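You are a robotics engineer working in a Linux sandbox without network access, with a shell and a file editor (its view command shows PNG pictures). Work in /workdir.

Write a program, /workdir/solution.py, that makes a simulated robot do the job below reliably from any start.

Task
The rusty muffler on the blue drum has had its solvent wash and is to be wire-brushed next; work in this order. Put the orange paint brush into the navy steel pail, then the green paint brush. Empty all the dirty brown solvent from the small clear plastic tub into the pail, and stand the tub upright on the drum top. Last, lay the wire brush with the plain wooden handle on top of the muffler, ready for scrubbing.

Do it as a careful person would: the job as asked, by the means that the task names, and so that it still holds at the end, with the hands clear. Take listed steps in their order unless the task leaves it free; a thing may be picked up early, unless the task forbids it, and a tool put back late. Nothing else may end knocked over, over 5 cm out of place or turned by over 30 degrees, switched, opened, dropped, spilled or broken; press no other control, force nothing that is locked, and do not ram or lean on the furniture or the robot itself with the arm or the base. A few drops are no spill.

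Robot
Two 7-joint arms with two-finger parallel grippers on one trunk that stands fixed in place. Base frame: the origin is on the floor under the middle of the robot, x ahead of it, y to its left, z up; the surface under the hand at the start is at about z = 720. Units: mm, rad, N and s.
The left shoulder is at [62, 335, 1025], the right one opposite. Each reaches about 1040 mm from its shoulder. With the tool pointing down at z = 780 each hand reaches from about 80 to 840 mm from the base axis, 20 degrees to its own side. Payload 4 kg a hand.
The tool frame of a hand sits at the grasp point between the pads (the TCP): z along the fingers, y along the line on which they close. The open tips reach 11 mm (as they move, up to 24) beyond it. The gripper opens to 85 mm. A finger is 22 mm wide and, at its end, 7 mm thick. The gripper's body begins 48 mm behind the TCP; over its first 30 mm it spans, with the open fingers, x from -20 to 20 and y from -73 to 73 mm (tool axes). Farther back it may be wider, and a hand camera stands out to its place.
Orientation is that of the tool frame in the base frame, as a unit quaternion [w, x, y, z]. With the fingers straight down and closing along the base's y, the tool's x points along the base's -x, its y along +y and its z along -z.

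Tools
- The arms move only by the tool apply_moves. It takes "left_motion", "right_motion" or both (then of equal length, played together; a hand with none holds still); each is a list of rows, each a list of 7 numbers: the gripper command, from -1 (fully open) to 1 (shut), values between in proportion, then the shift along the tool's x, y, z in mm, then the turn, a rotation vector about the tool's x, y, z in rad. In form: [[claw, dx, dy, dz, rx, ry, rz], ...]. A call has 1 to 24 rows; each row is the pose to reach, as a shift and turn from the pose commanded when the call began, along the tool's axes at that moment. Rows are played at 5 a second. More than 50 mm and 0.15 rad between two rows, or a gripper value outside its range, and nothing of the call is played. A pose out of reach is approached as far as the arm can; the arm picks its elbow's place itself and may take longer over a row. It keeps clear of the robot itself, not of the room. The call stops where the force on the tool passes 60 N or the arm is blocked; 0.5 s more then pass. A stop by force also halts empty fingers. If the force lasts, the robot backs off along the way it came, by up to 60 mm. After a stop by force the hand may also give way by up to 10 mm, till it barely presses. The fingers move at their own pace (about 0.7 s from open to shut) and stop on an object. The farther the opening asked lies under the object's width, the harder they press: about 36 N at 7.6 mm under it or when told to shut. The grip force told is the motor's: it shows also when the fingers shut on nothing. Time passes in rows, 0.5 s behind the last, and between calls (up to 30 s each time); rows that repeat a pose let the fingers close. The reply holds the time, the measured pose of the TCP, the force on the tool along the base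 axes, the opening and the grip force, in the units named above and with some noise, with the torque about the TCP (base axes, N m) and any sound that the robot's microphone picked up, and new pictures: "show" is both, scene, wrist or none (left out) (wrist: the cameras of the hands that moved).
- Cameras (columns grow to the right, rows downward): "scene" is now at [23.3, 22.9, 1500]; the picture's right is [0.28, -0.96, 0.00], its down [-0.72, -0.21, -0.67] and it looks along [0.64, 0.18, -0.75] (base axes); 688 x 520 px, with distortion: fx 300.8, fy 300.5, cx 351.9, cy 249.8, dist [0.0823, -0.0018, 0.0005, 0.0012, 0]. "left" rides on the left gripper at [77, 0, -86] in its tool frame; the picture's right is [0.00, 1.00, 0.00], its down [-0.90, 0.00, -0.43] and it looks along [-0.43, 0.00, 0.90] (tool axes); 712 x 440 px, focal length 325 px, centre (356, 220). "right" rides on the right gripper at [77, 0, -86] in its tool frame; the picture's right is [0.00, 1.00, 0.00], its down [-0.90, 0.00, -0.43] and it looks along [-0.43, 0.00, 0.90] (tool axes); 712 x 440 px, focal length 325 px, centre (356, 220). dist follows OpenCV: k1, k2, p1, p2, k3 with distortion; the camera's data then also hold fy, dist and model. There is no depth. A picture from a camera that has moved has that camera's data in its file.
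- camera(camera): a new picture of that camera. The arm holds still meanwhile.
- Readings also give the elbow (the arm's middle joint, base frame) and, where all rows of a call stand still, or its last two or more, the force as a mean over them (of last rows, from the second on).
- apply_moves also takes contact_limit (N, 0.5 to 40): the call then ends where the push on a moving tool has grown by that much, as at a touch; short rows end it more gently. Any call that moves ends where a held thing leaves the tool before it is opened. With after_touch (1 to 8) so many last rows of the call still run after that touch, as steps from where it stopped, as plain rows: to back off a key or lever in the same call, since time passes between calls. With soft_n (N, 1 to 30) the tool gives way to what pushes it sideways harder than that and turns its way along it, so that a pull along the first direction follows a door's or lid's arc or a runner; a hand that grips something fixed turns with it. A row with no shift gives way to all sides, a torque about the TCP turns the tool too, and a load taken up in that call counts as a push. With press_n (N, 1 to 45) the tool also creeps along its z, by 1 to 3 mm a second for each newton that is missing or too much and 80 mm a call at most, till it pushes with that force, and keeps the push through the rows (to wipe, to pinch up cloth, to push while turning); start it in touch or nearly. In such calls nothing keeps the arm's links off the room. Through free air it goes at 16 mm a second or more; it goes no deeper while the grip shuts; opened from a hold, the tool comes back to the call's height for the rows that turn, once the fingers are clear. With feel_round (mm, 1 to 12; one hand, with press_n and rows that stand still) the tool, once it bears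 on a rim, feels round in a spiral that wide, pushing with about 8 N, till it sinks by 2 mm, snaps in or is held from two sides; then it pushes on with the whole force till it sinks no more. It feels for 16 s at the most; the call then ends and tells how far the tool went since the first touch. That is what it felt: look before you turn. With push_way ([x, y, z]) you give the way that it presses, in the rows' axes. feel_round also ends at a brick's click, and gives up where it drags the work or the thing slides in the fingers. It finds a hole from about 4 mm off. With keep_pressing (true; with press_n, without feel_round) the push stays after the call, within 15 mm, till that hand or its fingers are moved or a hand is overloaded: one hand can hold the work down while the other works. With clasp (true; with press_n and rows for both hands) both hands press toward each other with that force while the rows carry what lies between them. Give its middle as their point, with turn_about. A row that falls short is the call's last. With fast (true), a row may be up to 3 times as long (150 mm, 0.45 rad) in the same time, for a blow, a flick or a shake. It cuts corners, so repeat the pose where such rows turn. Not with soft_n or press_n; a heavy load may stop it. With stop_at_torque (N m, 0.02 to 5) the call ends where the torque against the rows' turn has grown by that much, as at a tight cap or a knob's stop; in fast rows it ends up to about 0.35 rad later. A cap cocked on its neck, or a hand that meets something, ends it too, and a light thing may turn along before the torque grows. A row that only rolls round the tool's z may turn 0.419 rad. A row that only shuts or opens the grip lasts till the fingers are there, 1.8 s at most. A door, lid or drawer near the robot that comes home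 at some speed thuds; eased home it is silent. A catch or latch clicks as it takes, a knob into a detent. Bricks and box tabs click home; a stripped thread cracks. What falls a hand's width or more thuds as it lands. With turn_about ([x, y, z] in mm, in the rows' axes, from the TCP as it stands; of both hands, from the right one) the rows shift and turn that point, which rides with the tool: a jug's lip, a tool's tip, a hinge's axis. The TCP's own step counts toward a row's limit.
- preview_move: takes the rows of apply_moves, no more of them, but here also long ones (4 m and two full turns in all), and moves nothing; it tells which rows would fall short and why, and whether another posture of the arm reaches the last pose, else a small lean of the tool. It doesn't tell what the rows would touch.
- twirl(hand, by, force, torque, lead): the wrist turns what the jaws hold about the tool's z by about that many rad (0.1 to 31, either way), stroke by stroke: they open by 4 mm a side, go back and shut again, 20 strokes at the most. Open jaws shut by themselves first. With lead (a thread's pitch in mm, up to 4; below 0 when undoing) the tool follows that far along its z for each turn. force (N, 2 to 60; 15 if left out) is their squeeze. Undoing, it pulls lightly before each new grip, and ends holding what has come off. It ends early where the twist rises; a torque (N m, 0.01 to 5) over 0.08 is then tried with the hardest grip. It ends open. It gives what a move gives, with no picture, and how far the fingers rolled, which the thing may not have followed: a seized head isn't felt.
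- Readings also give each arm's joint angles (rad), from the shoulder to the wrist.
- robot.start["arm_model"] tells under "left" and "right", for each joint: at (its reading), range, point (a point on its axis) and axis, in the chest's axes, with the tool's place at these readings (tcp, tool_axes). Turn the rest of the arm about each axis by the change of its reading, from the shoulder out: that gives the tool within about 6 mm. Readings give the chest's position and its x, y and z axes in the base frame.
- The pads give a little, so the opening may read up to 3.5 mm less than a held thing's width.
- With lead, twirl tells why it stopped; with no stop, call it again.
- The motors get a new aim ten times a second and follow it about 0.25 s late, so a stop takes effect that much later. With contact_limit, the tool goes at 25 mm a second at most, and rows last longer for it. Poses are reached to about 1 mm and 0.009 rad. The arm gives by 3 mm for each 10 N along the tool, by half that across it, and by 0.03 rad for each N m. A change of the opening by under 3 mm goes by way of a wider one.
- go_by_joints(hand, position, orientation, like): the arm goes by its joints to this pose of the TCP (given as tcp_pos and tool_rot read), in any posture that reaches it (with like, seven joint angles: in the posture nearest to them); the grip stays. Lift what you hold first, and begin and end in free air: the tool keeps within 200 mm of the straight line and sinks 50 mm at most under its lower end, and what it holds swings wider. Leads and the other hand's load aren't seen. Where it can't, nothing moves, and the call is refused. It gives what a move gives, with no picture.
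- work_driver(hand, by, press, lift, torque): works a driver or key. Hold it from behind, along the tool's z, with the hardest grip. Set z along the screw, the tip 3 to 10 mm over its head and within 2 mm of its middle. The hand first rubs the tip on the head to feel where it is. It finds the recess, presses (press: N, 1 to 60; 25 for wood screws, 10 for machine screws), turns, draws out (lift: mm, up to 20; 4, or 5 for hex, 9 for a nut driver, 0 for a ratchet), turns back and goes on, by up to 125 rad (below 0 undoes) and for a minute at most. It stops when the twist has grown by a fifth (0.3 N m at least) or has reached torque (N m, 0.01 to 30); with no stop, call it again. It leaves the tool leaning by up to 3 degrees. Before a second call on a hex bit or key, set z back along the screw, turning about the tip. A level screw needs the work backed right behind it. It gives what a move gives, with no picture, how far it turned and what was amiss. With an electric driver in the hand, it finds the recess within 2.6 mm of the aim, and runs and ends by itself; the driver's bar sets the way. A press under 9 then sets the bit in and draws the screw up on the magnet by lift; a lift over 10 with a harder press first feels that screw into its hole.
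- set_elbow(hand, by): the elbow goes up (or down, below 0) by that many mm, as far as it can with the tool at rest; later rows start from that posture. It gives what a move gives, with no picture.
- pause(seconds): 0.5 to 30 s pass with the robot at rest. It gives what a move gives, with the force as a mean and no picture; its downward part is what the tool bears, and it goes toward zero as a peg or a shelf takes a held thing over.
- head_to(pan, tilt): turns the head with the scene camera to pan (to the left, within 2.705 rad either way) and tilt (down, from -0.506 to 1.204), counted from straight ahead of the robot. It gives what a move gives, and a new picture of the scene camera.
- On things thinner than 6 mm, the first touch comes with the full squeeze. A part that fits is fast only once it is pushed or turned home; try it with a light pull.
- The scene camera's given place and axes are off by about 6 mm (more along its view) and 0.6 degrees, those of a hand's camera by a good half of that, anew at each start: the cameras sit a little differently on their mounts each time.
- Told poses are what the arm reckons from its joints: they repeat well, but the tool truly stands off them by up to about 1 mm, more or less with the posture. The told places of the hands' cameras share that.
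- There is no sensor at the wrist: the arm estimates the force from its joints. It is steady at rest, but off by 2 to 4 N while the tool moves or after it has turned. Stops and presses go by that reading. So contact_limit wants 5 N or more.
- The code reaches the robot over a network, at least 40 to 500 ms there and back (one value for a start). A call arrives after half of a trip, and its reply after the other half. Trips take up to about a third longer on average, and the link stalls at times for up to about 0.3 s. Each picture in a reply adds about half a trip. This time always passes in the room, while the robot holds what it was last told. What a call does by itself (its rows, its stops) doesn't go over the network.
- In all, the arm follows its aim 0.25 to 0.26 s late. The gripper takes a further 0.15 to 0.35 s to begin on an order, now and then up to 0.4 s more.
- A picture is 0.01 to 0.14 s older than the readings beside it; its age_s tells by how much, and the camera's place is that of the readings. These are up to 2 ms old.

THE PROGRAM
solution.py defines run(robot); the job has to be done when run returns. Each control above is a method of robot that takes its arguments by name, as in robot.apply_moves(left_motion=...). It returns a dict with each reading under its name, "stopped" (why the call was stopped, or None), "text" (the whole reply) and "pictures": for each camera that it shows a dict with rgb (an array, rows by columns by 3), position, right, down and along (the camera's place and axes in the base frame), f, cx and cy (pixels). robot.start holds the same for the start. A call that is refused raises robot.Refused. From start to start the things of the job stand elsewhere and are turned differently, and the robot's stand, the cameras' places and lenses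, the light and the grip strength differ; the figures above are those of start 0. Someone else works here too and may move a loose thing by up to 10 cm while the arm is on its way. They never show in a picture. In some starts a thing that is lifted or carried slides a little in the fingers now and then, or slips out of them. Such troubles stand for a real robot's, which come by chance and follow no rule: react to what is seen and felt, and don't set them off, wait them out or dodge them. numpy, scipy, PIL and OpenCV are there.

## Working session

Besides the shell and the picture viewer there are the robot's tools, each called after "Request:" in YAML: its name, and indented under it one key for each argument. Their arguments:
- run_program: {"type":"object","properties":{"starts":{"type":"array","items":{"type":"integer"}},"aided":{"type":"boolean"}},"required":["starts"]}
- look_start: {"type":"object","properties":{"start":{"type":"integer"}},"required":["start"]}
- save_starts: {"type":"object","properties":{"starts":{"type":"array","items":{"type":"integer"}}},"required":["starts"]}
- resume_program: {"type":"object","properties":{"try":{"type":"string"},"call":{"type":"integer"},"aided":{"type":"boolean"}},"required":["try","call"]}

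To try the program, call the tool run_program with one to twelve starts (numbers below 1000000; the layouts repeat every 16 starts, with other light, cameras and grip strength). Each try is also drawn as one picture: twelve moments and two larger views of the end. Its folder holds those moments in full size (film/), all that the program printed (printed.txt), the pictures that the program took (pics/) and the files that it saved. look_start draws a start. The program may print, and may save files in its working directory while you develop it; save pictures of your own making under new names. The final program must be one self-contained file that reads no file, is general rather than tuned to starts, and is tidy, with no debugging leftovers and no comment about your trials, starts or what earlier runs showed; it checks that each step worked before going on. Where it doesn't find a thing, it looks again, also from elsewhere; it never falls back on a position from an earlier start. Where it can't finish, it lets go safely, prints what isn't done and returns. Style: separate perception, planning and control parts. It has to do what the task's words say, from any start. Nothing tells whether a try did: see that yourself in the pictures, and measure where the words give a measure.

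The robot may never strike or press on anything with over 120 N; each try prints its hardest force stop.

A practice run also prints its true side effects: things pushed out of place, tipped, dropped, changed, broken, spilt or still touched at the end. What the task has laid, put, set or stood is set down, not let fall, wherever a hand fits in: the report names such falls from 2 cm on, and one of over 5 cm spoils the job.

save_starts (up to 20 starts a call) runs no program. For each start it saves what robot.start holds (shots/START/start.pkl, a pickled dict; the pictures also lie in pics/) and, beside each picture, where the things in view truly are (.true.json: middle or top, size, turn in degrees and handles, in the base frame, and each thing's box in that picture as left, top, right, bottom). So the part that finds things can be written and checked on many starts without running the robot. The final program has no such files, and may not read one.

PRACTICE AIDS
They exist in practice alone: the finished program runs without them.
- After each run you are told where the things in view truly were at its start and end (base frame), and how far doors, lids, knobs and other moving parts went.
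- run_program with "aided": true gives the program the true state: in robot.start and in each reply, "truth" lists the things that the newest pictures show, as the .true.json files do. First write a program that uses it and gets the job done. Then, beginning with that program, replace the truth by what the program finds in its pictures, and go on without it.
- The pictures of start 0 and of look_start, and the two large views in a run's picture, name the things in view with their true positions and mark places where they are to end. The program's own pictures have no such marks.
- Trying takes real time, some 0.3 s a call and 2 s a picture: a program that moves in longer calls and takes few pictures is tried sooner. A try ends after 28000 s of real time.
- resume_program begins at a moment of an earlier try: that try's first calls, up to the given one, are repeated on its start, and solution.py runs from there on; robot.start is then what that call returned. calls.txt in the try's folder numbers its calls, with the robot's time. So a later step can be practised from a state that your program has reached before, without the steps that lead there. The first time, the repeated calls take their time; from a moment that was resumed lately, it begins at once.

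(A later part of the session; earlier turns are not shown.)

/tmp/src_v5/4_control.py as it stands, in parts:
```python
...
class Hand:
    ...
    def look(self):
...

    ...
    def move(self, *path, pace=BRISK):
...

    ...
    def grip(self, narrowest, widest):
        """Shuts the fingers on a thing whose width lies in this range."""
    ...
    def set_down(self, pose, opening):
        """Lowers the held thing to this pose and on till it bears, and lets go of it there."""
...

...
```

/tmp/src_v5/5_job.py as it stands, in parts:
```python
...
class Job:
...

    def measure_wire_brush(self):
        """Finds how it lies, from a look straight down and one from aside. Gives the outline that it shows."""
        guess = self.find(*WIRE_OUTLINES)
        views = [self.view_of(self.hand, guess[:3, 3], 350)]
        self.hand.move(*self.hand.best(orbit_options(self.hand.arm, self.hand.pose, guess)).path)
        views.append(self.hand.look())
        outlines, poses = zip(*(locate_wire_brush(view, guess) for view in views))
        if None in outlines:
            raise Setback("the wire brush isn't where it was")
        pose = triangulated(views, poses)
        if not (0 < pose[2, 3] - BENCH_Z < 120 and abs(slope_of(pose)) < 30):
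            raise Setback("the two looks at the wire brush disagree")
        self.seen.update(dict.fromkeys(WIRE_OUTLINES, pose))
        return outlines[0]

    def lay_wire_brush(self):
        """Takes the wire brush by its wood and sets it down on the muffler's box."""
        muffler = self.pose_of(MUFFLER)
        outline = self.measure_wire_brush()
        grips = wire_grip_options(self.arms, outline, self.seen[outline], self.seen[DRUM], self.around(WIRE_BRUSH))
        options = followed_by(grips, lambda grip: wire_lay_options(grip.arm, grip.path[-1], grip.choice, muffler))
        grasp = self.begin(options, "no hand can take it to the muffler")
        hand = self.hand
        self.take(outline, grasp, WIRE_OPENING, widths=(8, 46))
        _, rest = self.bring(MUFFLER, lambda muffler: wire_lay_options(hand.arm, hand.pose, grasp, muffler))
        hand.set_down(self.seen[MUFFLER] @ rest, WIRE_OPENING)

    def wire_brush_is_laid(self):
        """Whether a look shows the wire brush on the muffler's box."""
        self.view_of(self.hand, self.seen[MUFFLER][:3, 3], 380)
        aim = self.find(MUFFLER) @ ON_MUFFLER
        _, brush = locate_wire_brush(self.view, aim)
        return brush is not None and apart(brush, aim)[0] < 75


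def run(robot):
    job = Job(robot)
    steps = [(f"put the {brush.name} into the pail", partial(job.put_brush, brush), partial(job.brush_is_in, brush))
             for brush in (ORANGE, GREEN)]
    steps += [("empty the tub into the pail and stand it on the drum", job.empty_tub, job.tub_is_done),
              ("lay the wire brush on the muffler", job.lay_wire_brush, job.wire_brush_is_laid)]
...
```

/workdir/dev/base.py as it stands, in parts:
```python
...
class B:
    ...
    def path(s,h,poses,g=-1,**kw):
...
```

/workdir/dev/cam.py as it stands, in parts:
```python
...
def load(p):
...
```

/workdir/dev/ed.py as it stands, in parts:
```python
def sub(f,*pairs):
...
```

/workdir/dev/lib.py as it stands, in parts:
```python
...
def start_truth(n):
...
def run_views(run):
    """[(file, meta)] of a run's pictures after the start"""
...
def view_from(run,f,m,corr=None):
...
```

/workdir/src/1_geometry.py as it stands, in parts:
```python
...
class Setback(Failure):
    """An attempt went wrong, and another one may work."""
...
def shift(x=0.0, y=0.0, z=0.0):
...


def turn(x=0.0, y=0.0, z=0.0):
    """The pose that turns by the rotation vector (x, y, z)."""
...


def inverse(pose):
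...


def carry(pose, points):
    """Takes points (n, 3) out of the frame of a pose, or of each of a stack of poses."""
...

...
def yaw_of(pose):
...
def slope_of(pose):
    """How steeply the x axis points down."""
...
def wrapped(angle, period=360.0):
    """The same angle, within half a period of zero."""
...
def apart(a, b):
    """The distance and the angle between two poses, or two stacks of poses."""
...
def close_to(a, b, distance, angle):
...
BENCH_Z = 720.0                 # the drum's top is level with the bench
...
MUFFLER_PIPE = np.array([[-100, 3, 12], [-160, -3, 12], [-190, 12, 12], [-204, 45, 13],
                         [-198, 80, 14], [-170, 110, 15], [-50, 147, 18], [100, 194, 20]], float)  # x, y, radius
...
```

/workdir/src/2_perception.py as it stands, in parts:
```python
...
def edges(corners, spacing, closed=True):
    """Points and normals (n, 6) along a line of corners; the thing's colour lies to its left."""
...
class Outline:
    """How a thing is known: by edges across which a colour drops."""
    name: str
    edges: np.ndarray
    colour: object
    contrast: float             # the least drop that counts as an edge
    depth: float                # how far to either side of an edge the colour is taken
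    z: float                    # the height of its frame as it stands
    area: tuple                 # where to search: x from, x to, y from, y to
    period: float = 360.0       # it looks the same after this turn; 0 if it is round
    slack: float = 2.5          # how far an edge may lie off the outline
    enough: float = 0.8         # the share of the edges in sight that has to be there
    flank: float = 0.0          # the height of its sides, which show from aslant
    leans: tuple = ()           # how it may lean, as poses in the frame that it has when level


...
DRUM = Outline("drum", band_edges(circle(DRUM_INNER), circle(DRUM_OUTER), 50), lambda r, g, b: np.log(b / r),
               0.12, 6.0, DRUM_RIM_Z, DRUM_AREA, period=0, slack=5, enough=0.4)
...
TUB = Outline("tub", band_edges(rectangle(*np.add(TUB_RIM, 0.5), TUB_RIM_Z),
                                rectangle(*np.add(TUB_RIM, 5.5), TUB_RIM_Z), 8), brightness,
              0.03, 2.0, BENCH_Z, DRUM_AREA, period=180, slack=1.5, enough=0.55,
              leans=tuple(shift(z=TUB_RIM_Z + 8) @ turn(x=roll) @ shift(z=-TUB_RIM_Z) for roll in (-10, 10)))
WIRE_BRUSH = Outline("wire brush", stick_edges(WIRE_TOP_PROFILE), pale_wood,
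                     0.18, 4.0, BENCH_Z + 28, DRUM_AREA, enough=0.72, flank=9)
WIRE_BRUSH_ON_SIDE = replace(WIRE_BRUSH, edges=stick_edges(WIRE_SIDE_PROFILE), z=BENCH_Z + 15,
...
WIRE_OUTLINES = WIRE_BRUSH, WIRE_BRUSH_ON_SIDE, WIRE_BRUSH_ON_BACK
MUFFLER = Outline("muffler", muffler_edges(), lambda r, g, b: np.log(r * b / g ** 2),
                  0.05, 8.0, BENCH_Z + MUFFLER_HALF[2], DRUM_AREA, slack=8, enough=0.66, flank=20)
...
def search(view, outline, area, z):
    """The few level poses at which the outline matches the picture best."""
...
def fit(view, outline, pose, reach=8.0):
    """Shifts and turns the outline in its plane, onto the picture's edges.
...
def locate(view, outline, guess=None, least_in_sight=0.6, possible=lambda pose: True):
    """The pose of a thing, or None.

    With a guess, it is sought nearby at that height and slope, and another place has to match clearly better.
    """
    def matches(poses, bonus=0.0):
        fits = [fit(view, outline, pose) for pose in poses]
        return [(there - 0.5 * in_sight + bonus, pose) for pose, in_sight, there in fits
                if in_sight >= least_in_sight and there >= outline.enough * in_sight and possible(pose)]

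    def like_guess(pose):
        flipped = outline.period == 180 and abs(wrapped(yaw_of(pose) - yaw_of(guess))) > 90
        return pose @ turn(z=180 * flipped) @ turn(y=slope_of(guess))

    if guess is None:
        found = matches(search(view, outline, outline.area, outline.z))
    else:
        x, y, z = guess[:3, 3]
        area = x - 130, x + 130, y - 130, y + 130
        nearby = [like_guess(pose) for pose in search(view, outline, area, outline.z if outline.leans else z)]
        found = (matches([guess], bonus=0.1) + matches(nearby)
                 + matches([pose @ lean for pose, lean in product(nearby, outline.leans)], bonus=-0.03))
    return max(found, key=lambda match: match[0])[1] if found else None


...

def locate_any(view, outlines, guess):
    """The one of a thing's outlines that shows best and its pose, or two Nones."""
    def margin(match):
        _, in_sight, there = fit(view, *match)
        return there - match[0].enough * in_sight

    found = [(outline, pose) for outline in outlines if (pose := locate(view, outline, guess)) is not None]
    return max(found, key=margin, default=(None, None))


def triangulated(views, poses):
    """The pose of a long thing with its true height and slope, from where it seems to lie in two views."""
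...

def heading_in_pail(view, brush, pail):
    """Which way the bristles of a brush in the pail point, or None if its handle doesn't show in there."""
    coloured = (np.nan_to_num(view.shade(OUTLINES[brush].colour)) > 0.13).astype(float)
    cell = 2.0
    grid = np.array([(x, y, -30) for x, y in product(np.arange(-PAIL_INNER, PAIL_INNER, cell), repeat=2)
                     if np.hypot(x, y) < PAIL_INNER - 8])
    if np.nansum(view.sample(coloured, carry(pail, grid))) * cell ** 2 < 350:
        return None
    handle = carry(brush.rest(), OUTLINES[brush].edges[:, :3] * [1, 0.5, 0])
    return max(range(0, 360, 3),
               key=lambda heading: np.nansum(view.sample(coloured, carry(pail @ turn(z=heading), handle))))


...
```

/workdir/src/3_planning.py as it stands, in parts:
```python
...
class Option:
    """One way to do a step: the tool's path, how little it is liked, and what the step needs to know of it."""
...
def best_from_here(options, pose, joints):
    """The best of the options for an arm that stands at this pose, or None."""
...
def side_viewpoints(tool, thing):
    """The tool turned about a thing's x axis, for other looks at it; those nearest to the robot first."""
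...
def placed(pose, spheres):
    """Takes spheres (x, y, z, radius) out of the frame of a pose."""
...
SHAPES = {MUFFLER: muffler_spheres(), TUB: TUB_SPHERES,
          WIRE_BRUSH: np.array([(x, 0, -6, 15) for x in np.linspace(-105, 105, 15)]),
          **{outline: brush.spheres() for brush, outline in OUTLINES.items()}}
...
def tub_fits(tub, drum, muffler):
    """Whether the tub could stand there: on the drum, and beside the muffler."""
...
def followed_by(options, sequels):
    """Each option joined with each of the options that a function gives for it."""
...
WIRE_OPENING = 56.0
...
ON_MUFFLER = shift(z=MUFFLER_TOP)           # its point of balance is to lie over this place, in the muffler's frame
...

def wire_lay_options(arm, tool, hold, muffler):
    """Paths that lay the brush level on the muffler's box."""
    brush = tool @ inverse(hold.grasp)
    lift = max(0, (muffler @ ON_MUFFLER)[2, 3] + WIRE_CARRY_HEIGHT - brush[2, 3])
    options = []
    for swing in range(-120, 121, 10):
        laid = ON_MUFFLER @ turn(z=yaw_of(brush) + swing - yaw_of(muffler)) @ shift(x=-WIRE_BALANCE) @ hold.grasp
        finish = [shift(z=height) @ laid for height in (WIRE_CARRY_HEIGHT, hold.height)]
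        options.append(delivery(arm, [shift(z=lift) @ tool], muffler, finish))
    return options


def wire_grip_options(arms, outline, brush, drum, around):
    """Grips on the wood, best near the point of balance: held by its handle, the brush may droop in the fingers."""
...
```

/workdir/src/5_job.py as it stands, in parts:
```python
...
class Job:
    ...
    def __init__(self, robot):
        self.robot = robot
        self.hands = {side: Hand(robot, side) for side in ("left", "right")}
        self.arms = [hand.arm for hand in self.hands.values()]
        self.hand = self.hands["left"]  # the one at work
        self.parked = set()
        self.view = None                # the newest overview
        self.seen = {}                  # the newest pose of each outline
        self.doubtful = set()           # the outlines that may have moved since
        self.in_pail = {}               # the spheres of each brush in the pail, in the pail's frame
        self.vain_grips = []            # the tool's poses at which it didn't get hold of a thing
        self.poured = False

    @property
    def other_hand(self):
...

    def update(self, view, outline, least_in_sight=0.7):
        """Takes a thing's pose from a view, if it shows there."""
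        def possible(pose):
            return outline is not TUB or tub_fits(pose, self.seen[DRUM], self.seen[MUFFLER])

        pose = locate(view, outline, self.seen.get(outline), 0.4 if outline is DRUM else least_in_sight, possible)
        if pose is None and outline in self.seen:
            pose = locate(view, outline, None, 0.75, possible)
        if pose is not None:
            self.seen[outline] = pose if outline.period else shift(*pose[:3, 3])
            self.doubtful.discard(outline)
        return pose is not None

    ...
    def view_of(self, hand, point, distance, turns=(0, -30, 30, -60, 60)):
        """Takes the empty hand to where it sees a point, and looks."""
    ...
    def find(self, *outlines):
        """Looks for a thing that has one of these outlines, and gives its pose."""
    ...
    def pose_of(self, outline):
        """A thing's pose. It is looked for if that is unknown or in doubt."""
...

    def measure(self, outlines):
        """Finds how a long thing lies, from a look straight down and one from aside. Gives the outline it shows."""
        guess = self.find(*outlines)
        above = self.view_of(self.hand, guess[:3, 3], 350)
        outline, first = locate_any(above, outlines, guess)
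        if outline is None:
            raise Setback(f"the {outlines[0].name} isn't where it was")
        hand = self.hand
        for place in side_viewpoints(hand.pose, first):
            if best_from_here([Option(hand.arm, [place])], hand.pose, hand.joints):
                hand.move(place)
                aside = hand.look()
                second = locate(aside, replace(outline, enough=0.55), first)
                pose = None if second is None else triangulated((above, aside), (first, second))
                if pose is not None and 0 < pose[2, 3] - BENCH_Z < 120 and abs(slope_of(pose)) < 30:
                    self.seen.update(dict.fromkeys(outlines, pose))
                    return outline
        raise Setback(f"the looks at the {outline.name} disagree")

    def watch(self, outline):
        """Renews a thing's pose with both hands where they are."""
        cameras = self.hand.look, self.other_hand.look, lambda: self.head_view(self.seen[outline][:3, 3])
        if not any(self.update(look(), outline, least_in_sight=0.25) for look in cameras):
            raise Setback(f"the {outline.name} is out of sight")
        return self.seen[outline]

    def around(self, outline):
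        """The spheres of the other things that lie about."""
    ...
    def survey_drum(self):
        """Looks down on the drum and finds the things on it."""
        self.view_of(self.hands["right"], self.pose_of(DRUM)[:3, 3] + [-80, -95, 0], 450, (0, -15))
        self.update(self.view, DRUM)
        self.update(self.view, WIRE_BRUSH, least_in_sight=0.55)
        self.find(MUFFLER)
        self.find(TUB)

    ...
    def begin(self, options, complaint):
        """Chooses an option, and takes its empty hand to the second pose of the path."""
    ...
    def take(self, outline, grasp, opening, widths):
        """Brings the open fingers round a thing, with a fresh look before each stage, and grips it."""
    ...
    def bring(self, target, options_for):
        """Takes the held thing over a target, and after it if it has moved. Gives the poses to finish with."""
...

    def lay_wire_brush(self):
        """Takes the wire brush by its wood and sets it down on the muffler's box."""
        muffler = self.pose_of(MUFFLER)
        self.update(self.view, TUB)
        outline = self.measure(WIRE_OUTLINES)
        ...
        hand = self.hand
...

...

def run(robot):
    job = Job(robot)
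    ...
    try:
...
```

View /tmp/m.png

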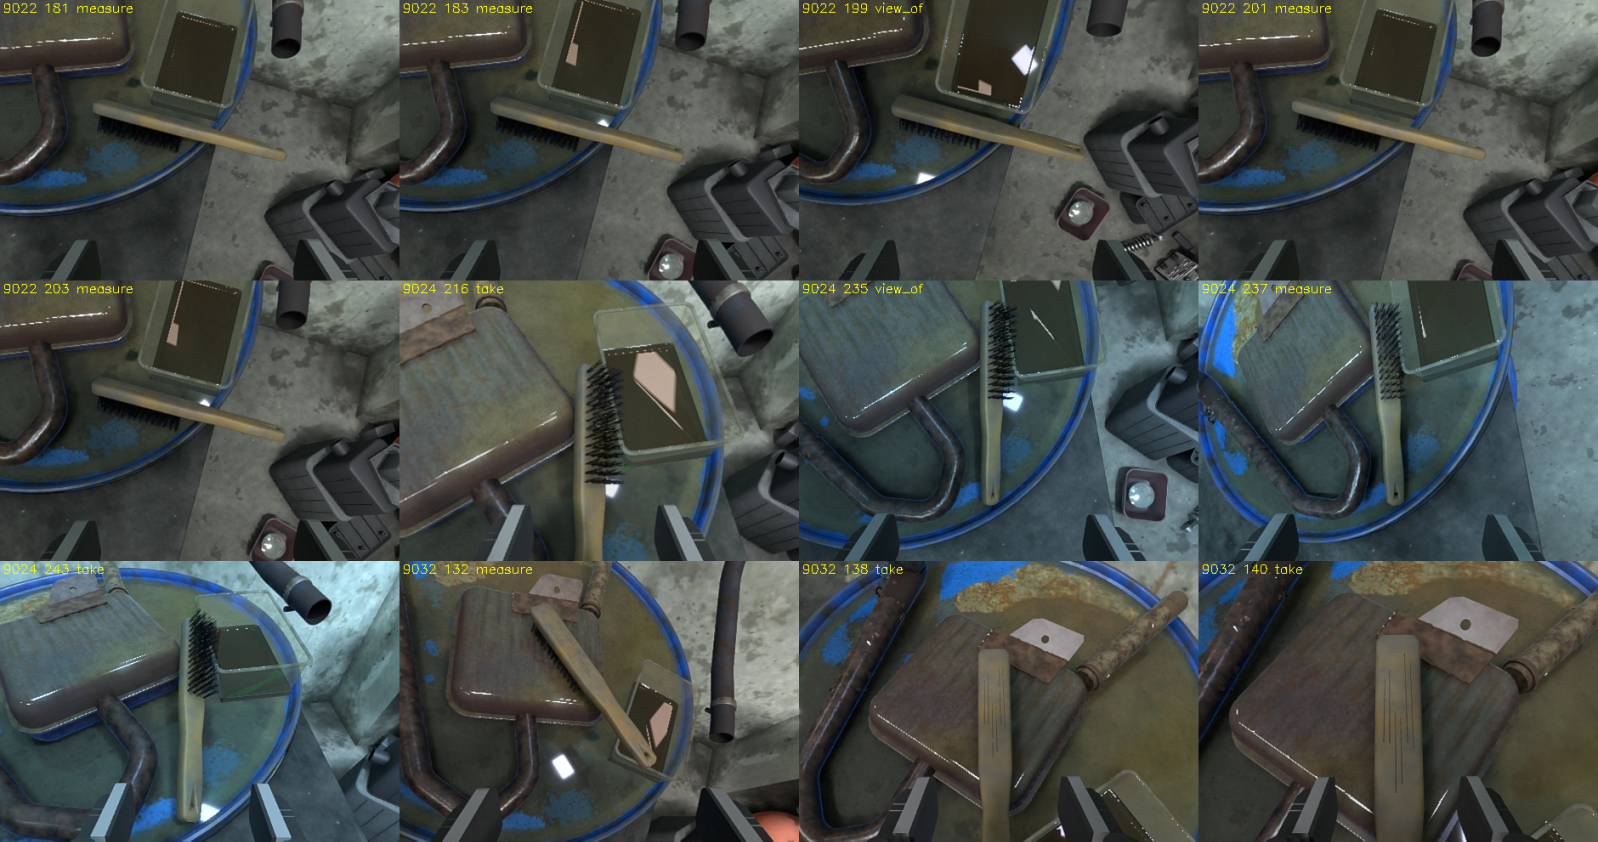

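```bash
cd /workdir/dev; cat > t54.py <<'E'
from lib import *
from multiprocessing import Pool
def one(run):
    rows=[];seen=[];T=start_truth(int(run[-4:])); w=None
    for f,m in run_views(run):
        if m['cam']=='scene' or m['where'][-2] not in('view_of','measure'): continue
        key=np.round(np.array(m['pos'])/50).tolist()
        if key in seen: continue
        seen.append(key); v=view_from(run,f,m)
        t=[t for t in m['truth'] if 'wire' in t['name']]
        W=shift(*t[0]['centre'])@turn(z=t[0]['yaw']) if t else shift(0,0,0)
        for k,o in enumerate(WIRE_OUTLINES):
            for z in (745,803):
                for p in search(v,o,o.area,z):
                    p,s,th=fit(v,o,p); d=inverse(W)@p
                    if s>0.6 and not(abs(d[1,3])<50 and abs(d[0,3])<170 and abs(wrapped(yaw_of(d),180))<15) and th/s>0.6:
                        e=inverse(T[MUFFLER])@p
                        rows.append((k,round(float(th/s),2),round(float(s),1),z,run[-4:],f.split('/')[-1][:3],e[:2,3].round().astype(int).tolist(),round(yaw_of(e))))
    return rows,len(seen)
with Pool(2) as p: R=p.map(one,[os.path.basename(d) for d in sorted(glob.glob('../runs/06[36]_*'))])
rows=sum((r for r,_ in R),[]); print(sum(n for _,n in R),'views'); pickle.dump(rows,open('/tmp/fp.pkl','wb'))
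for k in range(3): print(*sorted((r for r in rows if r[0]==k),key=lambda r:-r[1])[:14],sep='\n')
E
time python3 t54.py
```

```text
193 views
(0, 0.76, 0.8, 803, '9024', '180', [-62, 121], -165)
(0, 0.75, 0.9, 803, '9024', '180', [-63, 121], 16)
(0, 0.72, 0.9, 803, '9024', '180', [288, 317], 37)
(0, 0.72, 0.7, 745, '9029', '074', [-12, -300], 164)
(0, 0.72, 1.0, 745, '9032', '106', [4, 175], 17)
(0, 0.69, 1.0, 745, '9025', '060', [4, 171], 17)
(0, 0.69, 1.0, 745, '9031', '059', [3, 172], 17)
(0, 0.68, 1.0, 745, '9005', '065', [2, 171], 17)
(0, 0.67, 1.0, 745, '9026', '058', [3, 171], 17)
(0, 0.67, 1.0, 745, '9026', '063', [3, 171], 17)
(0, 0.67, 1.0, 745, '9027', '098', [6, 172], 17)
(0, 0.67, 0.9, 745, '9027', '183', [9, 170], 17)
(0, 0.67, 0.8, 803, '9031', '106', [-46, 142], -166)
(0, 0.66, 0.9, 745, '9002', '027', [1, 173], 17)
(1, 0.83, 0.9, 803, '9027', '100', [-78, 139], 15)
(1, 0.83, 0.7, 803, '9032', '073', [-57, 144], 15)
(1, 0.82, 0.9, 803, '9027', '157', [-63, 138], 16)
(1, 0.81, 0.8, 803, '9031', '108', [-117, 139], 15)
(1, 0.81, 0.8, 803, '9032', '071', [-111, 137], 15)
(1, 0.78, 0.9, 803, '9027', '180', [-61, 138], 15)
(1, 0.77, 0.7, 803, '9030', '070', [-96, 123], 16)
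(1, 0.76, 0.6, 745, '9004', '033', [-245, 35], 93)
(1, 0.75, 0.6, 803, '9026', '031', [-237, -9], 92)
(1, 0.75, 1.0, 803, '9033', '060', [-62, 143], 16)
(1, 0.74, 1.0, 803, '9001', '079', [-53, 161], 15)
(1, 0.74, 0.8, 803, '9026', '109', [-100, 133], 15)
(1, 0.74, 0.8, 803, '9032', '059', [-37, 139], 16)
(1, 0.73, 1.0, 803, '9033', '174', [-70, 147], 16)
(2, 0.98, 0.7, 745, '9001', '070', [-367, 85], 49)
(2, 0.94, 0.7, 745, '9024', '110', [-409, -19], -111)
(2, 0.91, 0.8, 745, '9024', '148', [-410, -19], -111)
(2, 0.9, 0.8, 745, '9008', '073', [-407, -17], -111)
(2, 0.9, 0.7, 745, '9024', '073', [-410, -19], -111)
(2, 0.85, 0.7, 803, '9001', '070', [-352, 57], 48)
(2, 0.82, 0.7, 745, '9008', '073', [-370, 82], 70)
(2, 0.81, 0.8, 745, '9030', '029', [-299, 184], 55)
(2, 0.8, 0.9, 745, '9008', '111', [-408, -17], -112)
(2, 0.8, 0.7, 803, '9024', '110', [-381, -23], -109)
(2, 0.79, 1.0, 745, '9032', '073', [-167, -168], -149)
(2, 0.78, 0.7, 745, '9030', '110', [-296, 195], 49)
(2, 0.77, 0.7, 803, '9024', '073', [-382, -23], -109)
(2, 0.77, 0.8, 745, '9030', '067', [-299, 185], 54)
real	3m18.901s
user	6m5.567s
sys	0m2.312s
```

```bash
cd /workdir && python3 - <<'E'
import sys; sys.path.insert(0,'dev')
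from ed import sub
sub('2','''    flank: float = 0.0  ''','''    lenience: float = 0.0       # how much less is enough right where it is expected
    flank: float = 0.0  ''',
'DRUM_AREA, enough=0.72, flank=9)','DRUM_AREA, enough=0.72, lenience=0.12, flank=9)',
'''    def matches(poses, bonus=0.0):''','''    def matches(poses, bonus=0.0, lenience=0.0):''',
'there >= outline.enough * in_sight and possible(pose)]','there >= (outline.enough - lenience) * in_sight and possible(pose)]',
'matches([guess], bonus=0.1) + matches(nearby)','matches([guess], bonus=0.1, lenience=outline.lenience) + matches(nearby)',
'def locate_any(view, outlines, guess):','def locate_any(view, outlines, guess, possible):',
'''    found = [(outline, pose) for outline in outlines if (pose := locate(view, outline, guess)) is not None]
    return max(found, key=margin, default=(None, None))''',
'''    found = [(outline, locate(view, outline, guess, possible=possible)) for outline in outlines]
    return max((match for match in found if match[1] is not None), key=margin, default=(None, None))''')
sub('3','''def wire_lay_options(''','''def off_the_pipe(brush, muffler):
    """Whether a supposed wire brush lies elsewhere than along the muffler's pipe, which looks much like it."""
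    pipe = carry(muffler, edges(MUFFLER_PIPE * [1, 1, 0], 10, closed=False)[:, :3])
    return np.median(cdist(placed(brush, SHAPES[WIRE_BRUSH])[:, :2], pipe[:, :2]).min(1)) > 30


def wire_lay_options(''')
s=open('src/5_job.py').read()
a=s.index('    def measure(self'); b=s.index('    def watch(self'); s=s[:a]+s[b:]
a=s.index('    def lay_wire_brush'); b=s.index('def run(robot)')
s=s[:a]+'''    def measure_wire_brush(self):
        """Finds how it lies, from a look straight down and one from aside. Gives the outline that it shows."""
        guess = self.find(*WIRE_OUTLINES)
        hand = self.hand
        above = self.view_of(hand, guess[:3, 3], 350)
        outline, first = locate_any(above, WIRE_OUTLINES, guess, partial(self.possible, WIRE_BRUSH))
        if outline is None:
            raise Setback("the wire brush isn't where it was")
        for place in side_viewpoints(hand.pose, first):
            if best_from_here([Option(hand.arm, [place])], hand.pose, hand.joints):
                hand.move(place)
                pose = wire_brush_in_space(above, first, hand.look())
                if pose is not None:
                    self.seen.update(dict.fromkeys(WIRE_OUTLINES, pose))
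                    return outline
        raise Setback("the looks at the wire brush disagree")

    def lay_wire_brush(self):
        """Takes the wire brush by its wood and sets it down on the muffler's box."""
        self.laid = False
        muffler = self.pose_of(MUFFLER)
        self.update(self.view, TUB)
        outline = self.measure_wire_brush()
        grips = wire_grip_options(self.arms, outline, self.seen[outline], self.seen[DRUM], self.around(WIRE_BRUSH))
        options = followed_by(grips, lambda grip: wire_lay_options(grip.arm, grip.path[-1], grip.choice, muffler))
        hold = self.begin(options, "no hand can take it to the muffler")
        hand = self.hand
        self.take(outline, hold.approach, hold.opening, widths=(8, 46))
        _, rest = self.bring(MUFFLER, lambda muffler: wire_lay_options(hand.arm, hand.pose, hold, muffler))
        hand.set_down(self.seen[MUFFLER] @ rest, WIRE_OPENING)
        self.laid = True

    def wire_brush_is_laid(self):
        """Whether the wire brush was set down, and a look shows it on the muffler's box."""
        if not self.laid:
            return False
        self.view_of(self.hand, self.seen[MUFFLER][:3, 3], 380)
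        aim = self.find(MUFFLER) @ ON_MUFFLER @ shift(z=20)
        outline, _ = locate_any(self.view, WIRE_OUTLINES, aim, lambda pose: apart(pose, aim)[0] < 75)
        return outline is not None


'''+s[b:]
open('src/5_job.py','w').write(s)
sub('5','''        self.poured = False

''','''        self.poured = False             # whether the tub has been tipped out
        self.laid = False               # whether the wire brush has been set down

''','''    def update(self, view, outline, least_in_sight=0.7):
        """Takes a thing's pose from a view, if it shows there."""
        def possible(pose):
            return outline is not TUB or tub_fits(pose, self.seen[DRUM], self.seen[MUFFLER])

''','''    def possible(self, outline, pose):
        """Whether a thing can be at this pose, given where the drum and the muffler are."""
        if outline is TUB:
            return tub_fits(pose, self.seen[DRUM], self.seen[MUFFLER])
        return outline not in WIRE_OUTLINES or off_the_pipe(pose, self.seen[MUFFLER])

    def update(self, view, outline, least_in_sight=0.7):
        """Takes a thing's pose from a view, if it shows there."""
        possible = partial(self.possible, outline)
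''','''        self.view_of(self.hands["right"], self.pose_of(DRUM)[:3, 3] + [-80, -95, 0], 450, (0, -15))
        self.update(self.view, DRUM)
        self.update(self.view, WIRE_BRUSH, least_in_sight=0.55)
        self.find(MUFFLER)
''','''        view = self.view_of(self.hands["right"], self.pose_of(DRUM)[:3, 3] + [-80, -95, 0], 450, (0, -15))
        self.update(view, DRUM)
        self.find(MUFFLER)
        self.update(view, WIRE_BRUSH, least_in_sight=0.55)
''')
sub('2','''def heading_in_pail(''','''def wire_brush_in_space(above, seeming, aside):
    """The wire brush's true pose or None, from its seeming pose in a view from above and a view from aside."""
    rough = [replace(outline, enough=outline.enough - 0.15, lenience=0) for outline in WIRE_OUTLINES]
    _, second = locate_any(aside, rough, seeming, lambda pose: close_to(pose, seeming, 70, 20))
    if second is None:
        return None
    pose = triangulated((above, aside), (seeming, second))
    return pose if 0 < pose[2, 3] - BENCH_Z < 120 and abs(slope_of(pose)) < 30 else None


def heading_in_pail(''')
E
dev/build.sh; cd dev; cat > t55.py <<'E'
from lib import *
from multiprocessing import Pool
print([(r[0],r[1],r[6]) for r in pickle.load(open('/tmp/fp.pkl','rb')) if r[0]<2 and r[1]>0.69 and off_the_pipe(shift(*r[6])@turn(z=r[7]),np.eye(4))])
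def one(run):
    vs=run_views(run); rows=[]; M=start_truth(int(run[-4:]))[MUFFLER]; n={}
    for (f0,m0),(f,m) in zip(vs,vs[1:]):
        if m['where'][-2]!='measure' or m0['where'][-2]!='view_of': continue
        t=[t for t in m['truth'] if 'wire' in t['name']][0]; k=str(t['centre']); n[k]=n.get(k,0)+1
        if n[k]>1: continue
        a,b=view_from(run,f0,m0),view_from(run,f,m); T=shift(*t['centre'][:2],751)@turn(z=t['yaw'])
        z=t['centre'][2]+11*np.cos(np.radians(t['tilt']))
        o,p=locate_any(a,WIRE_OUTLINES,T,lambda p:off_the_pipe(p,M))
        r=None if o is None else wire_brush_in_space(a,p,b)
        rows.append(f"t{t['tilt']} z{z:.0f}>"+('NONE' if r is None else f"o{WIRE_OUTLINES.index(o)} dz{r[2,3]-z:+.0f} s{slope_of(r):.0f} x{(inverse(T)@r)[0,3]:.0f}"))
    return run[-4:]+' '+' | '.join(rows)
with Pool(2) as p: print(*p.map(one,[os.path.basename(d) for d in sorted(glob.glob('../runs/06[36]_*'))]),sep='\n')
E
python3 t55.py
```

```text
1688 solution.py
[(1, 0.76, [-245, 35]), (0, 0.72, [288, 317]), (1, 0.75, [-237, -9]), (0, 0.72, [-12, -300]), (1, 0.71, [-234, 19])]
9000 t0 z749>o0 dz+3 s-0 x-0 | t0 z749>o0 dz+3 s-0 x-0 | t87 z744>o1 dz+7 s2 x-10 | t87 z746>o1 dz+7 s2 x-9
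9001 t0 z749>o0 dz+2 s0 x1 | t173 z741>o2 dz+2 s7 x-2
9002 t0 z749>o0 dz+2 s-0 x1 | t0 z749>o0 dz+4 s2 x0 | t108 z745>o1 dz+4 s2 x-1
9003 t0 z749>o0 dz+3 s-0 x-1 | t0 z749>o0 dz+2 s-1 x0 | t0 z749>o0 dz+3 s-0 x-2
9004 t0 z749>o0 dz+1 s-0 x0 | t0 z749>o0 dz+3 s-1 x-0 | t0 z749>o0 dz+1 s-0 x2
9005 t0 z749>o0 dz+3 s-0 x-1 | t0 z749>o0 dz+1 s-1 x-1 | t0 z749>o0 dz+2 s-1 x-0
9006 t0 z749>o0 dz+2 s-0 x-0 | t87 z746>o1 dz+4 s4 x-2 | t0 z749>o0 dz+1 s0 x-0
9007 t0 z749>o0 dz+1 s0 x-2 | t164 z744>o2 dz+0 s7 x-2 | t87 z749>o1 dz+6 s4 x-5
9008 t0 z749>o0 dz+2 s-0 x0 | t87 z748>o1 dz+5 s3 x-2 | t0 z749>o0 dz+3 s1 x0
9009 t0 z749>o0 dz+2 s-1 x1 | t82 z763>o1 dz+3 s-10 x9 | t85 z765>o1 dz+3 s-11 x9
9022 t0 z749>o0 dz+2 s-0 x-3 | t48 z749>o0 dz-4 s0 x-1
9023 t0 z749>o0 dz+1 s-1 x-0
9024 t0 z749>o0 dz+2 s0 x-2 | t173 z740>o2 dz+7 s5 x-2 | t139 z756>o0 dz+3 s-14 x3
9025 t0 z749>o0 dz+2 s-1 x-1 | t87 z745>o1 dz+8 s0 x-2 | t0 z749>o0 dz+2 s-1 x0
9026 t0 z749>o0 dz+3 s-0 x-0 | t87 z747>o1 dz+9 s2 x-1 | t88 z755>o1 dz+8 s-15 x8
9027 t0 z749>o0 dz+3 s-0 x-1 | t0 z815>o0 dz-1 s5 x-9 | t89 z799>o1 dz+12 s-2 x-2
9028 t0 z749>o0 dz+2 s-0 x-1
9029 t0 z749>o0 dz+1 s0 x-1 | t85 z762>o1 dz+2 s-15 x10
9030 t0 z749>o0 dz+3 s-0 x2 | t96 z777>o1 dz+15 s-23 x10 | t90 z799>NONE
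9031 t0 z749>o0 dz+2 s-0 x-1 | t0 z749>o0 dz+3 s-1 x-1 | t0 z815>o0 dz+3 s1 x-5
9032 t0 z749>o0 dz+3 s-1 x-0 | t0 z815>NONE | t0 z815>o0 dz-3 s5 x-8
9033 t0 z749>o0 dz+2 s0 x-1 | t0 z749>o0 dz+2 s-1 x-2 | t87 z745>o1 dz+11 s-1 x2 | t89 z799>o1 dz+10 s-4 x-0
```

```bash
cd /workdir && python3 - <<'E'
s=open('src/5_job.py').read()
a=s.index('    def wire_brush_is_laid'); b=s.index('def run(robot)')
s=s[:a]+'''    def wire_brush_is_laid(self):
        """Whether a look shows the wire brush well on the muffler's box, and it didn't just fall there."""
        self.view_of(self.hand, self.seen[MUFFLER][:3, 3], 380)
        aim = shift(*carry(self.find(MUFFLER) @ ON_MUFFLER, [(0, 0, 20)])[0]) @ turn(z=yaw_of(self.seen[WIRE_BRUSH]))
        _, brush = locate_any(self.view, WIRE_OUTLINES, aim, lambda pose: apart(pose, aim)[0] < 110)
        if brush is None:
            return False
        self.seen.update(dict.fromkeys(WIRE_OUTLINES, brush))
        return self.laid and apart(brush, aim)[0] < 75


'''+s[b:]
open('src/5_job.py','w').write(s)
E
dev/build.sh; cat dev/drop_hook.py >> solution.py; echo 'WIRE,DROPS,SHARE,TILT=True,2,(0.35,0.95),16' >> solution.py
```

```text
1689 solution.py
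```

Request:
run_program:
  starts: [9022,9024,9028,9029,9034,9035,9036,9037,9038,9039,9040,9041]
  aided: true

```text
start 9022: the program ran to its end; ended at 232 s after 108 calls; force stops 0; side effects: none; picture: runs/067_start9022/film.png
truly, at the start (base frame, mm): orange paint brush middle [487.0, -88.0, 726.0], turned -81.0 degrees; navy steel pail middle [377.0, 314.0, 795.0], turned -117.0 degrees; green paint brush middle [320.0, 5.0, 726.0], turned 75.0 degrees; clear plastic tub middle [876.0, -115.0, 749.0], turned -89.0 degrees; wooden wire brush middle [707.0, -110.0, 738.0], turned 62.0 degrees; rusty muffler middle [869.0, 136.0, 767.0], turned -66.0 degrees
truly, at the end (base frame, mm): orange paint brush middle [487.0, -88.0, 726.0], turned -81.0 degrees; navy steel pail middle [377.0, 314.0, 795.0], turned -117.0 degrees; green paint brush middle [320.0, 5.0, 726.0], turned 75.0 degrees; clear plastic tub middle [876.0, -115.0, 749.0], turned -89.0 degrees; wooden wire brush middle [845.0, 71.0, 804.0], turned 34.0 degrees; rusty muffler middle [869.0, 136.0, 767.0], turned -66.0 degrees; dirty old bolt middle [858.0, 338.0, 727.0], turned -70.0 degrees
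DROP [746. -55. 855.]
Trying again: it slipped out of the fingers.
DROP [742. -53. 855.]
Trying again: dropped on purpose.
Done

start 9024: the program ran to its end; ended at 255 s after 109 calls; force stops 0; side effects: none; picture: runs/067_start9024/film.png
truly, at the start (base frame, mm): orange paint brush middle [550.0, -14.0, 726.0], turned -90.0 degrees; navy steel pail middle [411.0, 376.0, 795.0], turned -142.0 degrees; green paint brush middle [414.0, -25.0, 726.0], turned -126.0 degrees; clear plastic tub middle [926.0, -115.0, 749.0], turned -89.0 degrees; wooden wire brush middle [757.0, -110.0, 738.0], turned 62.0 degrees; rusty muffler middle [919.0, 136.0, 767.0], turned -66.0 degrees
truly, at the end (base frame, mm): orange paint brush middle [550.0, -14.0, 726.0], turned -90.0 degrees; navy steel pail middle [411.0, 376.0, 795.0], turned -142.0 degrees; green paint brush middle [414.0, -25.0, 726.0], turned -126.0 degrees; clear plastic tub middle [926.0, -115.0, 749.0], turned -89.0 degrees; wooden wire brush middle [895.0, 73.0, 804.0], turned 32.0 degrees; rusty muffler middle [919.0, 136.0, 767.0], turned -66.0 degrees
DROP [806. -44. 854.]
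Trying again: dropped on purpose.
DROP [848.  10. 854.]
Trying again: dropped on purpose.
Done

start 9028: the program crashed; ended at 109 s after 42 calls; force stops 0; side effects: wooden wire brush was let fall 3 cm into its place; picture: runs/067_start9028/film.png
truly, at the start (base frame, mm): orange paint brush middle [476.0, 82.0, 726.0], turned -93.0 degrees; navy steel pail middle [376.0, 344.0, 795.0], turned 104.0 degrees; green paint brush middle [352.0, -29.0, 726.0], turned -104.0 degrees; clear plastic tub middle [876.0, -65.0, 749.0], turned -89.0 degrees; wooden wire brush middle [707.0, -60.0, 738.0], turned 62.0 degrees; rusty muffler middle [869.0, 186.0, 767.0], turned -66.0 degrees
truly, at the end (base frame, mm): orange paint brush middle [476.0, 82.0, 726.0], turned -93.0 degrees; navy steel pail middle [376.0, 344.0, 795.0], turned 104.0 degrees; green paint brush middle [352.0, -29.0, 726.0], turned -104.0 degrees; clear plastic tub middle [876.0, -65.0, 749.0], turned -89.0 degrees; wooden wire brush middle [820.0, 100.0, 804.0], turned 14.0 degrees; rusty muffler middle [869.0, 186.0, 767.0], turned -66.0 degrees; dirty old bolt middle [858.0, 388.0, 727.0], turned -70.0 degrees; dirty old bolt middle [888.0, 417.0, 727.0], turned -8.0 degrees
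DROP [847. 112. 855.]
FAILED the right arm fell short
Traceback (most recent call last):
  File "solution.py", line 1688, in run
    try: _run(_R(robot))
         ~~~~^^^^^^^^^^^
  File "solution.py", line 1719, in _run
    job.stand_down()
    ~~~~~~~~~~~~~~^^
  File "solution.py", line 1429, in stand_down
    hand.rise()
    ~~~~~~~~~^^
  File "solution.py", line 1201, in rise
    self.move(*(best_from_here(options, self.pose, self.joints) or options[0]).path)
    ~~~~~~~~~^^^^^^^^^^^^^^^^^^^^^^^^^^^^^^^^^^^^^^^^^^^^^^^^^^^^^^^^^^^^^^^^^^^^^^^
  File "solution.py", line 1164, in move
    stopped = self._follow(path, pace)
  File "solution.py", line 1160, in _follow
    raise Setback(f"the {self.side} arm fell short")
<run_path>.Setback: the right arm fell short

start 9029: the program ran to its end; ended at 288 s after 113 calls; force stops 0; side effects: none; picture: runs/067_start9029/film.png
truly, at the start (base frame, mm): orange paint brush middle [517.0, -15.0, 726.0], turned -107.0 degrees; navy steel pail middle [466.0, 328.0, 795.0], turned -33.0 degrees; green paint brush middle [416.0, -83.0, 726.0], turned -99.0 degrees; clear plastic tub middle [926.0, -115.0, 749.0], turned -89.0 degrees; wooden wire brush middle [757.0, -110.0, 738.0], turned 62.0 degrees; rusty muffler middle [919.0, 136.0, 767.0], turned -66.0 degrees
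truly, at the end (base frame, mm): orange paint brush middle [517.0, -15.0, 726.0], turned -107.0 degrees; navy steel pail middle [466.0, 328.0, 795.0], turned -33.0 degrees; green paint brush middle [416.0, -83.0, 726.0], turned -99.0 degrees; clear plastic tub middle [926.0, -115.0, 749.0], turned -89.0 degrees; wooden wire brush middle [905.0, 92.0, 800.0], turned 38.0 degrees; rusty muffler middle [919.0, 136.0, 767.0], turned -66.0 degrees; dirty old bolt middle [908.0, 338.0, 727.0], turned -70.0 degrees; dirty old bolt middle [938.0, 367.0, 727.0], turned -8.0 degrees
DROP [807. -43. 854.]
Trying again: dropped on purpose.
DROP [807. -58. 854.]
Trying again: dropped on purpose.
Done

start 9034: the program ran to its end; ended at 308 s after 150 calls; force stops 0; side effects: none; picture: runs/067_start9034/film.png
truly, at the start (base frame, mm): orange paint brush middle [550.0, -14.0, 726.0], turned -90.0 degrees; navy steel pail middle [448.0, 253.0, 795.0], turned 94.0 degrees; green paint brush middle [415.0, -74.0, 726.0], turned -124.0 degrees; clear plastic tub middle [926.0, -115.0, 749.0], turned -89.0 degrees; wooden wire brush middle [757.0, -110.0, 738.0], turned 62.0 degrees; rusty muffler middle [919.0, 136.0, 767.0], turned -66.0 degrees
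truly, at the end (base frame, mm): orange paint brush middle [550.0, -14.0, 726.0], turned -90.0 degrees; navy steel pail middle [448.0, 253.0, 795.0], turned 94.0 degrees; green paint brush middle [415.0, -74.0, 726.0], turned -124.0 degrees; clear plastic tub middle [926.0, -115.0, 749.0], turned -89.0 degrees; wooden wire brush middle [906.0, 66.0, 800.0], turned 32.0 degrees; rusty muffler middle [919.0, 136.0, 767.0], turned -66.0 degrees; dirty old bolt middle [908.0, 338.0, 727.0], turned -70.0 degrees; dirty old bolt middle [938.0, 367.0, 727.0], turned -8.0 degrees
DROP [850.  10. 854.]
Trying again: dropped on purpose.
DROP [811.  -2. 848.]
Trying again: dropped on purpose.
Trying again: it slipped out of the fingers.
Done

start 9035: the program ran to its end; ended at 364 s after 206 calls; force stops 0; side effects: wooden wire brush was let fall 3 cm into its place; picture: runs/067_start9035/film.png
truly, at the start (base frame, mm): orange paint brush middle [500.0, -14.0, 726.0], turned -90.0 degrees; navy steel pail middle [347.0, 184.0, 795.0], turned 94.0 degrees; green paint brush middle [350.0, -36.0, 726.0], turned -21.0 degrees; clear plastic tub middle [876.0, -115.0, 749.0], turned -89.0 degrees; wooden wire brush middle [707.0, -110.0, 738.0], turned 62.0 degrees; rusty muffler middle [869.0, 136.0, 767.0], turned -66.0 degrees
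truly, at the end (base frame, mm): orange paint brush middle [500.0, -14.0, 726.0], turned -90.0 degrees; navy steel pail middle [347.0, 184.0, 795.0], turned 94.0 degrees; green paint brush middle [350.0, -36.0, 726.0], turned -21.0 degrees; clear plastic tub middle [876.0, -115.0, 749.0], turned -89.0 degrees; wooden wire brush middle [739.0, 22.0, 776.0], turned 22.0 degrees; rusty muffler middle [869.0, 136.0, 767.0], turned -66.0 degrees; dirty old bolt middle [858.0, 338.0, 727.0], turned -70.0 degrees
DROP [814.  28. 855.]
Trying again: dropped on purpose.
Trying again: the wire brush isn't where it was.
Trying again: the looks at the wire brush disagree.
Trying again: the looks at the wire brush disagree.
Trying again: the looks at the wire brush disagree.
Trying again: the looks at the wire brush disagree.
Trying again: the looks at the wire brush disagree.
DROP [811.  46. 847.]
Trying again: dropped on purpose.
FAILED dropped on purpose

start 9036: the program ran to its end; ended at 213 s after 110 calls; force stops 0; side effects: none; picture: runs/067_start9036/film.png
truly, at the start (base frame, mm): orange paint brush middle [500.0, -14.0, 726.0], turned -90.0 degrees; navy steel pail middle [405.0, 245.0, 795.0], turned 46.0 degrees; green paint brush middle [350.0, -83.0, 726.0], turned 28.0 degrees; clear plastic tub middle [876.0, -115.0, 749.0], turned -89.0 degrees; wooden wire brush middle [707.0, -110.0, 738.0], turned 62.0 degrees; rusty muffler middle [869.0, 136.0, 767.0], turned -66.0 degrees
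truly, at the end (base frame, mm): orange paint brush middle [500.0, -14.0, 726.0], turned -90.0 degrees; navy steel pail middle [405.0, 245.0, 795.0], turned 46.0 degrees; green paint brush middle [350.0, -83.0, 726.0], turned 28.0 degrees; clear plastic tub middle [876.0, -115.0, 749.0], turned -89.0 degrees; wooden wire brush middle [840.0, 63.0, 804.0], turned 40.0 degrees; rusty muffler middle [869.0, 136.0, 767.0], turned -66.0 degrees; dirty old bolt middle [858.0, 338.0, 727.0], turned -70.0 degrees
DROP [771. -27. 855.]
Trying again: dropped on purpose.
DROP [812.  23. 855.]
Trying again: dropped on purpose.
Done

start 9037: the program ran to its end; ended at 230 s after 109 calls; force stops 0; side effects: none; picture: runs/067_start9037/film.png
truly, at the start (base frame, mm): orange paint brush middle [500.0, -14.0, 726.0], turned -90.0 degrees; navy steel pail middle [361.0, 271.0, 795.0], turned 72.0 degrees; green paint brush middle [415.0, -37.0, 726.0], turned 108.0 degrees; clear plastic tub middle [876.0, -114.0, 749.0], turned -89.0 degrees; wooden wire brush middle [707.0, -110.0, 738.0], turned 62.0 degrees; rusty muffler middle [869.0, 136.0, 767.0], turned -66.0 degrees
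truly, at the end (base frame, mm): orange paint brush middle [500.0, -14.0, 726.0], turned -90.0 degrees; navy steel pail middle [361.0, 271.0, 795.0], turned 72.0 degrees; green paint brush middle [415.0, -37.0, 726.0], turned 108.0 degrees; clear plastic tub middle [876.0, -114.0, 749.0], turned -89.0 degrees; wooden wire brush middle [842.0, 69.0, 799.0], turned 53.0 degrees; rusty muffler middle [869.0, 136.0, 767.0], turned -66.0 degrees; dirty old bolt middle [858.0, 338.0, 727.0], turned -70.0 degrees
DROP [851.  71. 855.]
Trying again: dropped on purpose.
DROP [826. -10. 846.]
Trying again: dropped on purpose.
Done

start 9038: the program ran to its end; ended at 263 s after 163 calls; force stops 0; side effects: wire brush was dropped, not set down; wooden wire brush was let fall 7 cm into its place; picture: runs/067_start9038/film.png
truly, at the start (base frame, mm): orange paint brush middle [487.0, -88.0, 726.0], turned -81.0 degrees; navy steel pail middle [377.0, 314.0, 795.0], turned -117.0 degrees; green paint brush middle [320.0, 5.0, 726.0], turned 75.0 degrees; clear plastic tub middle [876.0, -115.0, 749.0], turned -89.0 degrees; wooden wire brush middle [707.0, -110.0, 738.0], turned 62.0 degrees; rusty muffler middle [869.0, 136.0, 767.0], turned -66.0 degrees
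truly, at the end (base frame, mm): orange paint brush middle [487.0, -88.0, 726.0], turned -81.0 degrees; navy steel pail middle [377.0, 314.0, 795.0], turned -117.0 degrees; green paint brush middle [320.0, 5.0, 726.0], turned 75.0 degrees; clear plastic tub middle [876.0, -115.0, 749.0], turned -89.0 degrees; wooden wire brush middle [760.0, -21.0, 761.0], turned 96.0 degrees; rusty muffler middle [869.0, 136.0, 767.0], turned -66.0 degrees; dirty old bolt middle [858.0, 338.0, 727.0], turned -70.0 degrees
DROP [751. -52. 855.]
Trying again: dropped on purpose.
DROP [785. -91. 854.]
Trying again: dropped on purpose.
Trying again: no hand can take it to the muffler.
Trying again: no hand can take it to the muffler.
Trying again: no hand can take it to the muffler.
Trying again: no hand can take it to the muffler.
Trying again: no hand can take it to the muffler.
Trying again: no hand can take it to the muffler.
FAILED no hand can take it to the muffler

start 9039: the program crashed; ended at 156 s after 72 calls; force stops 0; side effects: wooden wire brush was let fall 2 cm into its place; picture: runs/067_start9039/film.png
truly, at the start (base frame, mm): orange paint brush middle [447.0, -41.0, 726.0], turned -81.0 degrees; navy steel pail middle [400.0, 259.0, 795.0], turned -87.0 degrees; green paint brush middle [335.0, -53.0, 726.0], turned -83.0 degrees; clear plastic tub middle [876.0, -115.0, 749.0], turned -89.0 degrees; wooden wire brush middle [707.0, -110.0, 738.0], turned 62.0 degrees; rusty muffler middle [869.0, 136.0, 767.0], turned -66.0 degrees
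truly, at the end (base frame, mm): orange paint brush middle [447.0, -41.0, 726.0], turned -81.0 degrees; navy steel pail middle [400.0, 259.0, 795.0], turned -87.0 degrees; green paint brush middle [335.0, -53.0, 726.0], turned -83.0 degrees; clear plastic tub middle [876.0, -115.0, 749.0], turned -89.0 degrees; wooden wire brush middle [835.0, 42.0, 804.0], turned 58.0 degrees; rusty muffler middle [869.0, 136.0, 767.0], turned -66.0 degrees; dirty old bolt middle [858.0, 338.0, 727.0], turned -70.0 degrees; dirty old bolt middle [888.0, 367.0, 727.0], turned -8.0 degrees
DROP [806.  14. 855.]
Trying again: dropped on purpose.
DROP [842.  58. 855.]
FAILED the right arm fell short
Traceback (most recent call last):
  File "solution.py", line 1688, in run
    try: _run(_R(robot))
         ~~~~^^^^^^^^^^^
  File "solution.py", line 1719, in _run
    job.stand_down()
    ~~~~~~~~~~~~~~^^
  File "solution.py", line 1429, in stand_down
    hand.rise()
    ~~~~~~~~~^^
  File "solution.py", line 1201, in rise
    self.move(*(best_from_here(options, self.pose, self.joints) or options[0]).path)
    ~~~~~~~~~^^^^^^^^^^^^^^^^^^^^^^^^^^^^^^^^^^^^^^^^^^^^^^^^^^^^^^^^^^^^^^^^^^^^^^^
  File "solution.py", line 1164, in move
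    stopped = self._follow(path, pace)
  File "solution.py", line 1160, in _follow
    raise Setback(f"the {self.side} arm fell short")
<run_path>.Setback: the right arm fell short

start 9040: the program ran to its end; ended at 323 s after 170 calls; force stops 0; side effects: none; picture: runs/067_start9040/film.png
truly, at the start (base frame, mm): orange paint brush middle [550.0, -14.0, 726.0], turned -90.0 degrees; navy steel pail middle [411.0, 376.0, 795.0], turned -142.0 degrees; green paint brush middle [414.0, -25.0, 726.0], turned -126.0 degrees; clear plastic tub middle [926.0, -115.0, 749.0], turned -89.0 degrees; wooden wire brush middle [757.0, -110.0, 738.0], turned 62.0 degrees; rusty muffler middle [919.0, 136.0, 767.0], turned -66.0 degrees
truly, at the end (base frame, mm): orange paint brush middle [550.0, -14.0, 726.0], turned -90.0 degrees; navy steel pail middle [411.0, 376.0, 795.0], turned -142.0 degrees; green paint brush middle [414.0, -25.0, 726.0], turned -126.0 degrees; clear plastic tub middle [926.0, -115.0, 749.0], turned -89.0 degrees; wooden wire brush middle [917.0, 102.0, 800.0], turned 35.0 degrees; rusty muffler middle [919.0, 136.0, 767.0], turned -66.0 degrees; dirty old bolt middle [908.0, 338.0, 727.0], turned -70.0 degrees; dirty old bolt middle [938.0, 367.0, 727.0], turned -8.0 degrees
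DROP [840.  -2. 854.]
Trying again: dropped on purpose.
DROP [846.  27. 855.]
Trying again: dropped on purpose.
Trying again: the result doesn't show.
Trying again: the wire brush isn't where it was.
Done

start 9041: the program ran to its end; ended at 266 s after 114 calls; force stops 0; side effects: none; picture: runs/067_start9041/film.png
truly, at the start (base frame, mm): orange paint brush middle [473.0, -37.0, 726.0], turned -82.0 degrees; navy steel pail middle [347.0, 379.0, 795.0], turned 13.0 degrees; green paint brush middle [400.0, -22.0, 726.0], turned -90.0 degrees; clear plastic tub middle [876.0, -115.0, 749.0], turned -89.0 degrees; wooden wire brush middle [707.0, -110.0, 738.0], turned 62.0 degrees; rusty muffler middle [869.0, 136.0, 767.0], turned -66.0 degrees
truly, at the end (base frame, mm): orange paint brush middle [473.0, -37.0, 726.0], turned -82.0 degrees; navy steel pail middle [347.0, 379.0, 795.0], turned 13.0 degrees; green paint brush middle [400.0, -22.0, 726.0], turned -90.0 degrees; clear plastic tub middle [876.0, -115.0, 749.0], turned -89.0 degrees; wooden wire brush middle [888.0, 69.0, 799.0], turned 144.0 degrees; rusty muffler middle [869.0, 136.0, 767.0], turned -66.0 degrees; dirty old bolt middle [858.0, 338.0, 727.0], turned -70.0 degrees
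DROP [833.  47. 855.]
Trying again: dropped on purpose.
DROP [737. -43. 842.]
Trying again: dropped on purpose.
Done
```

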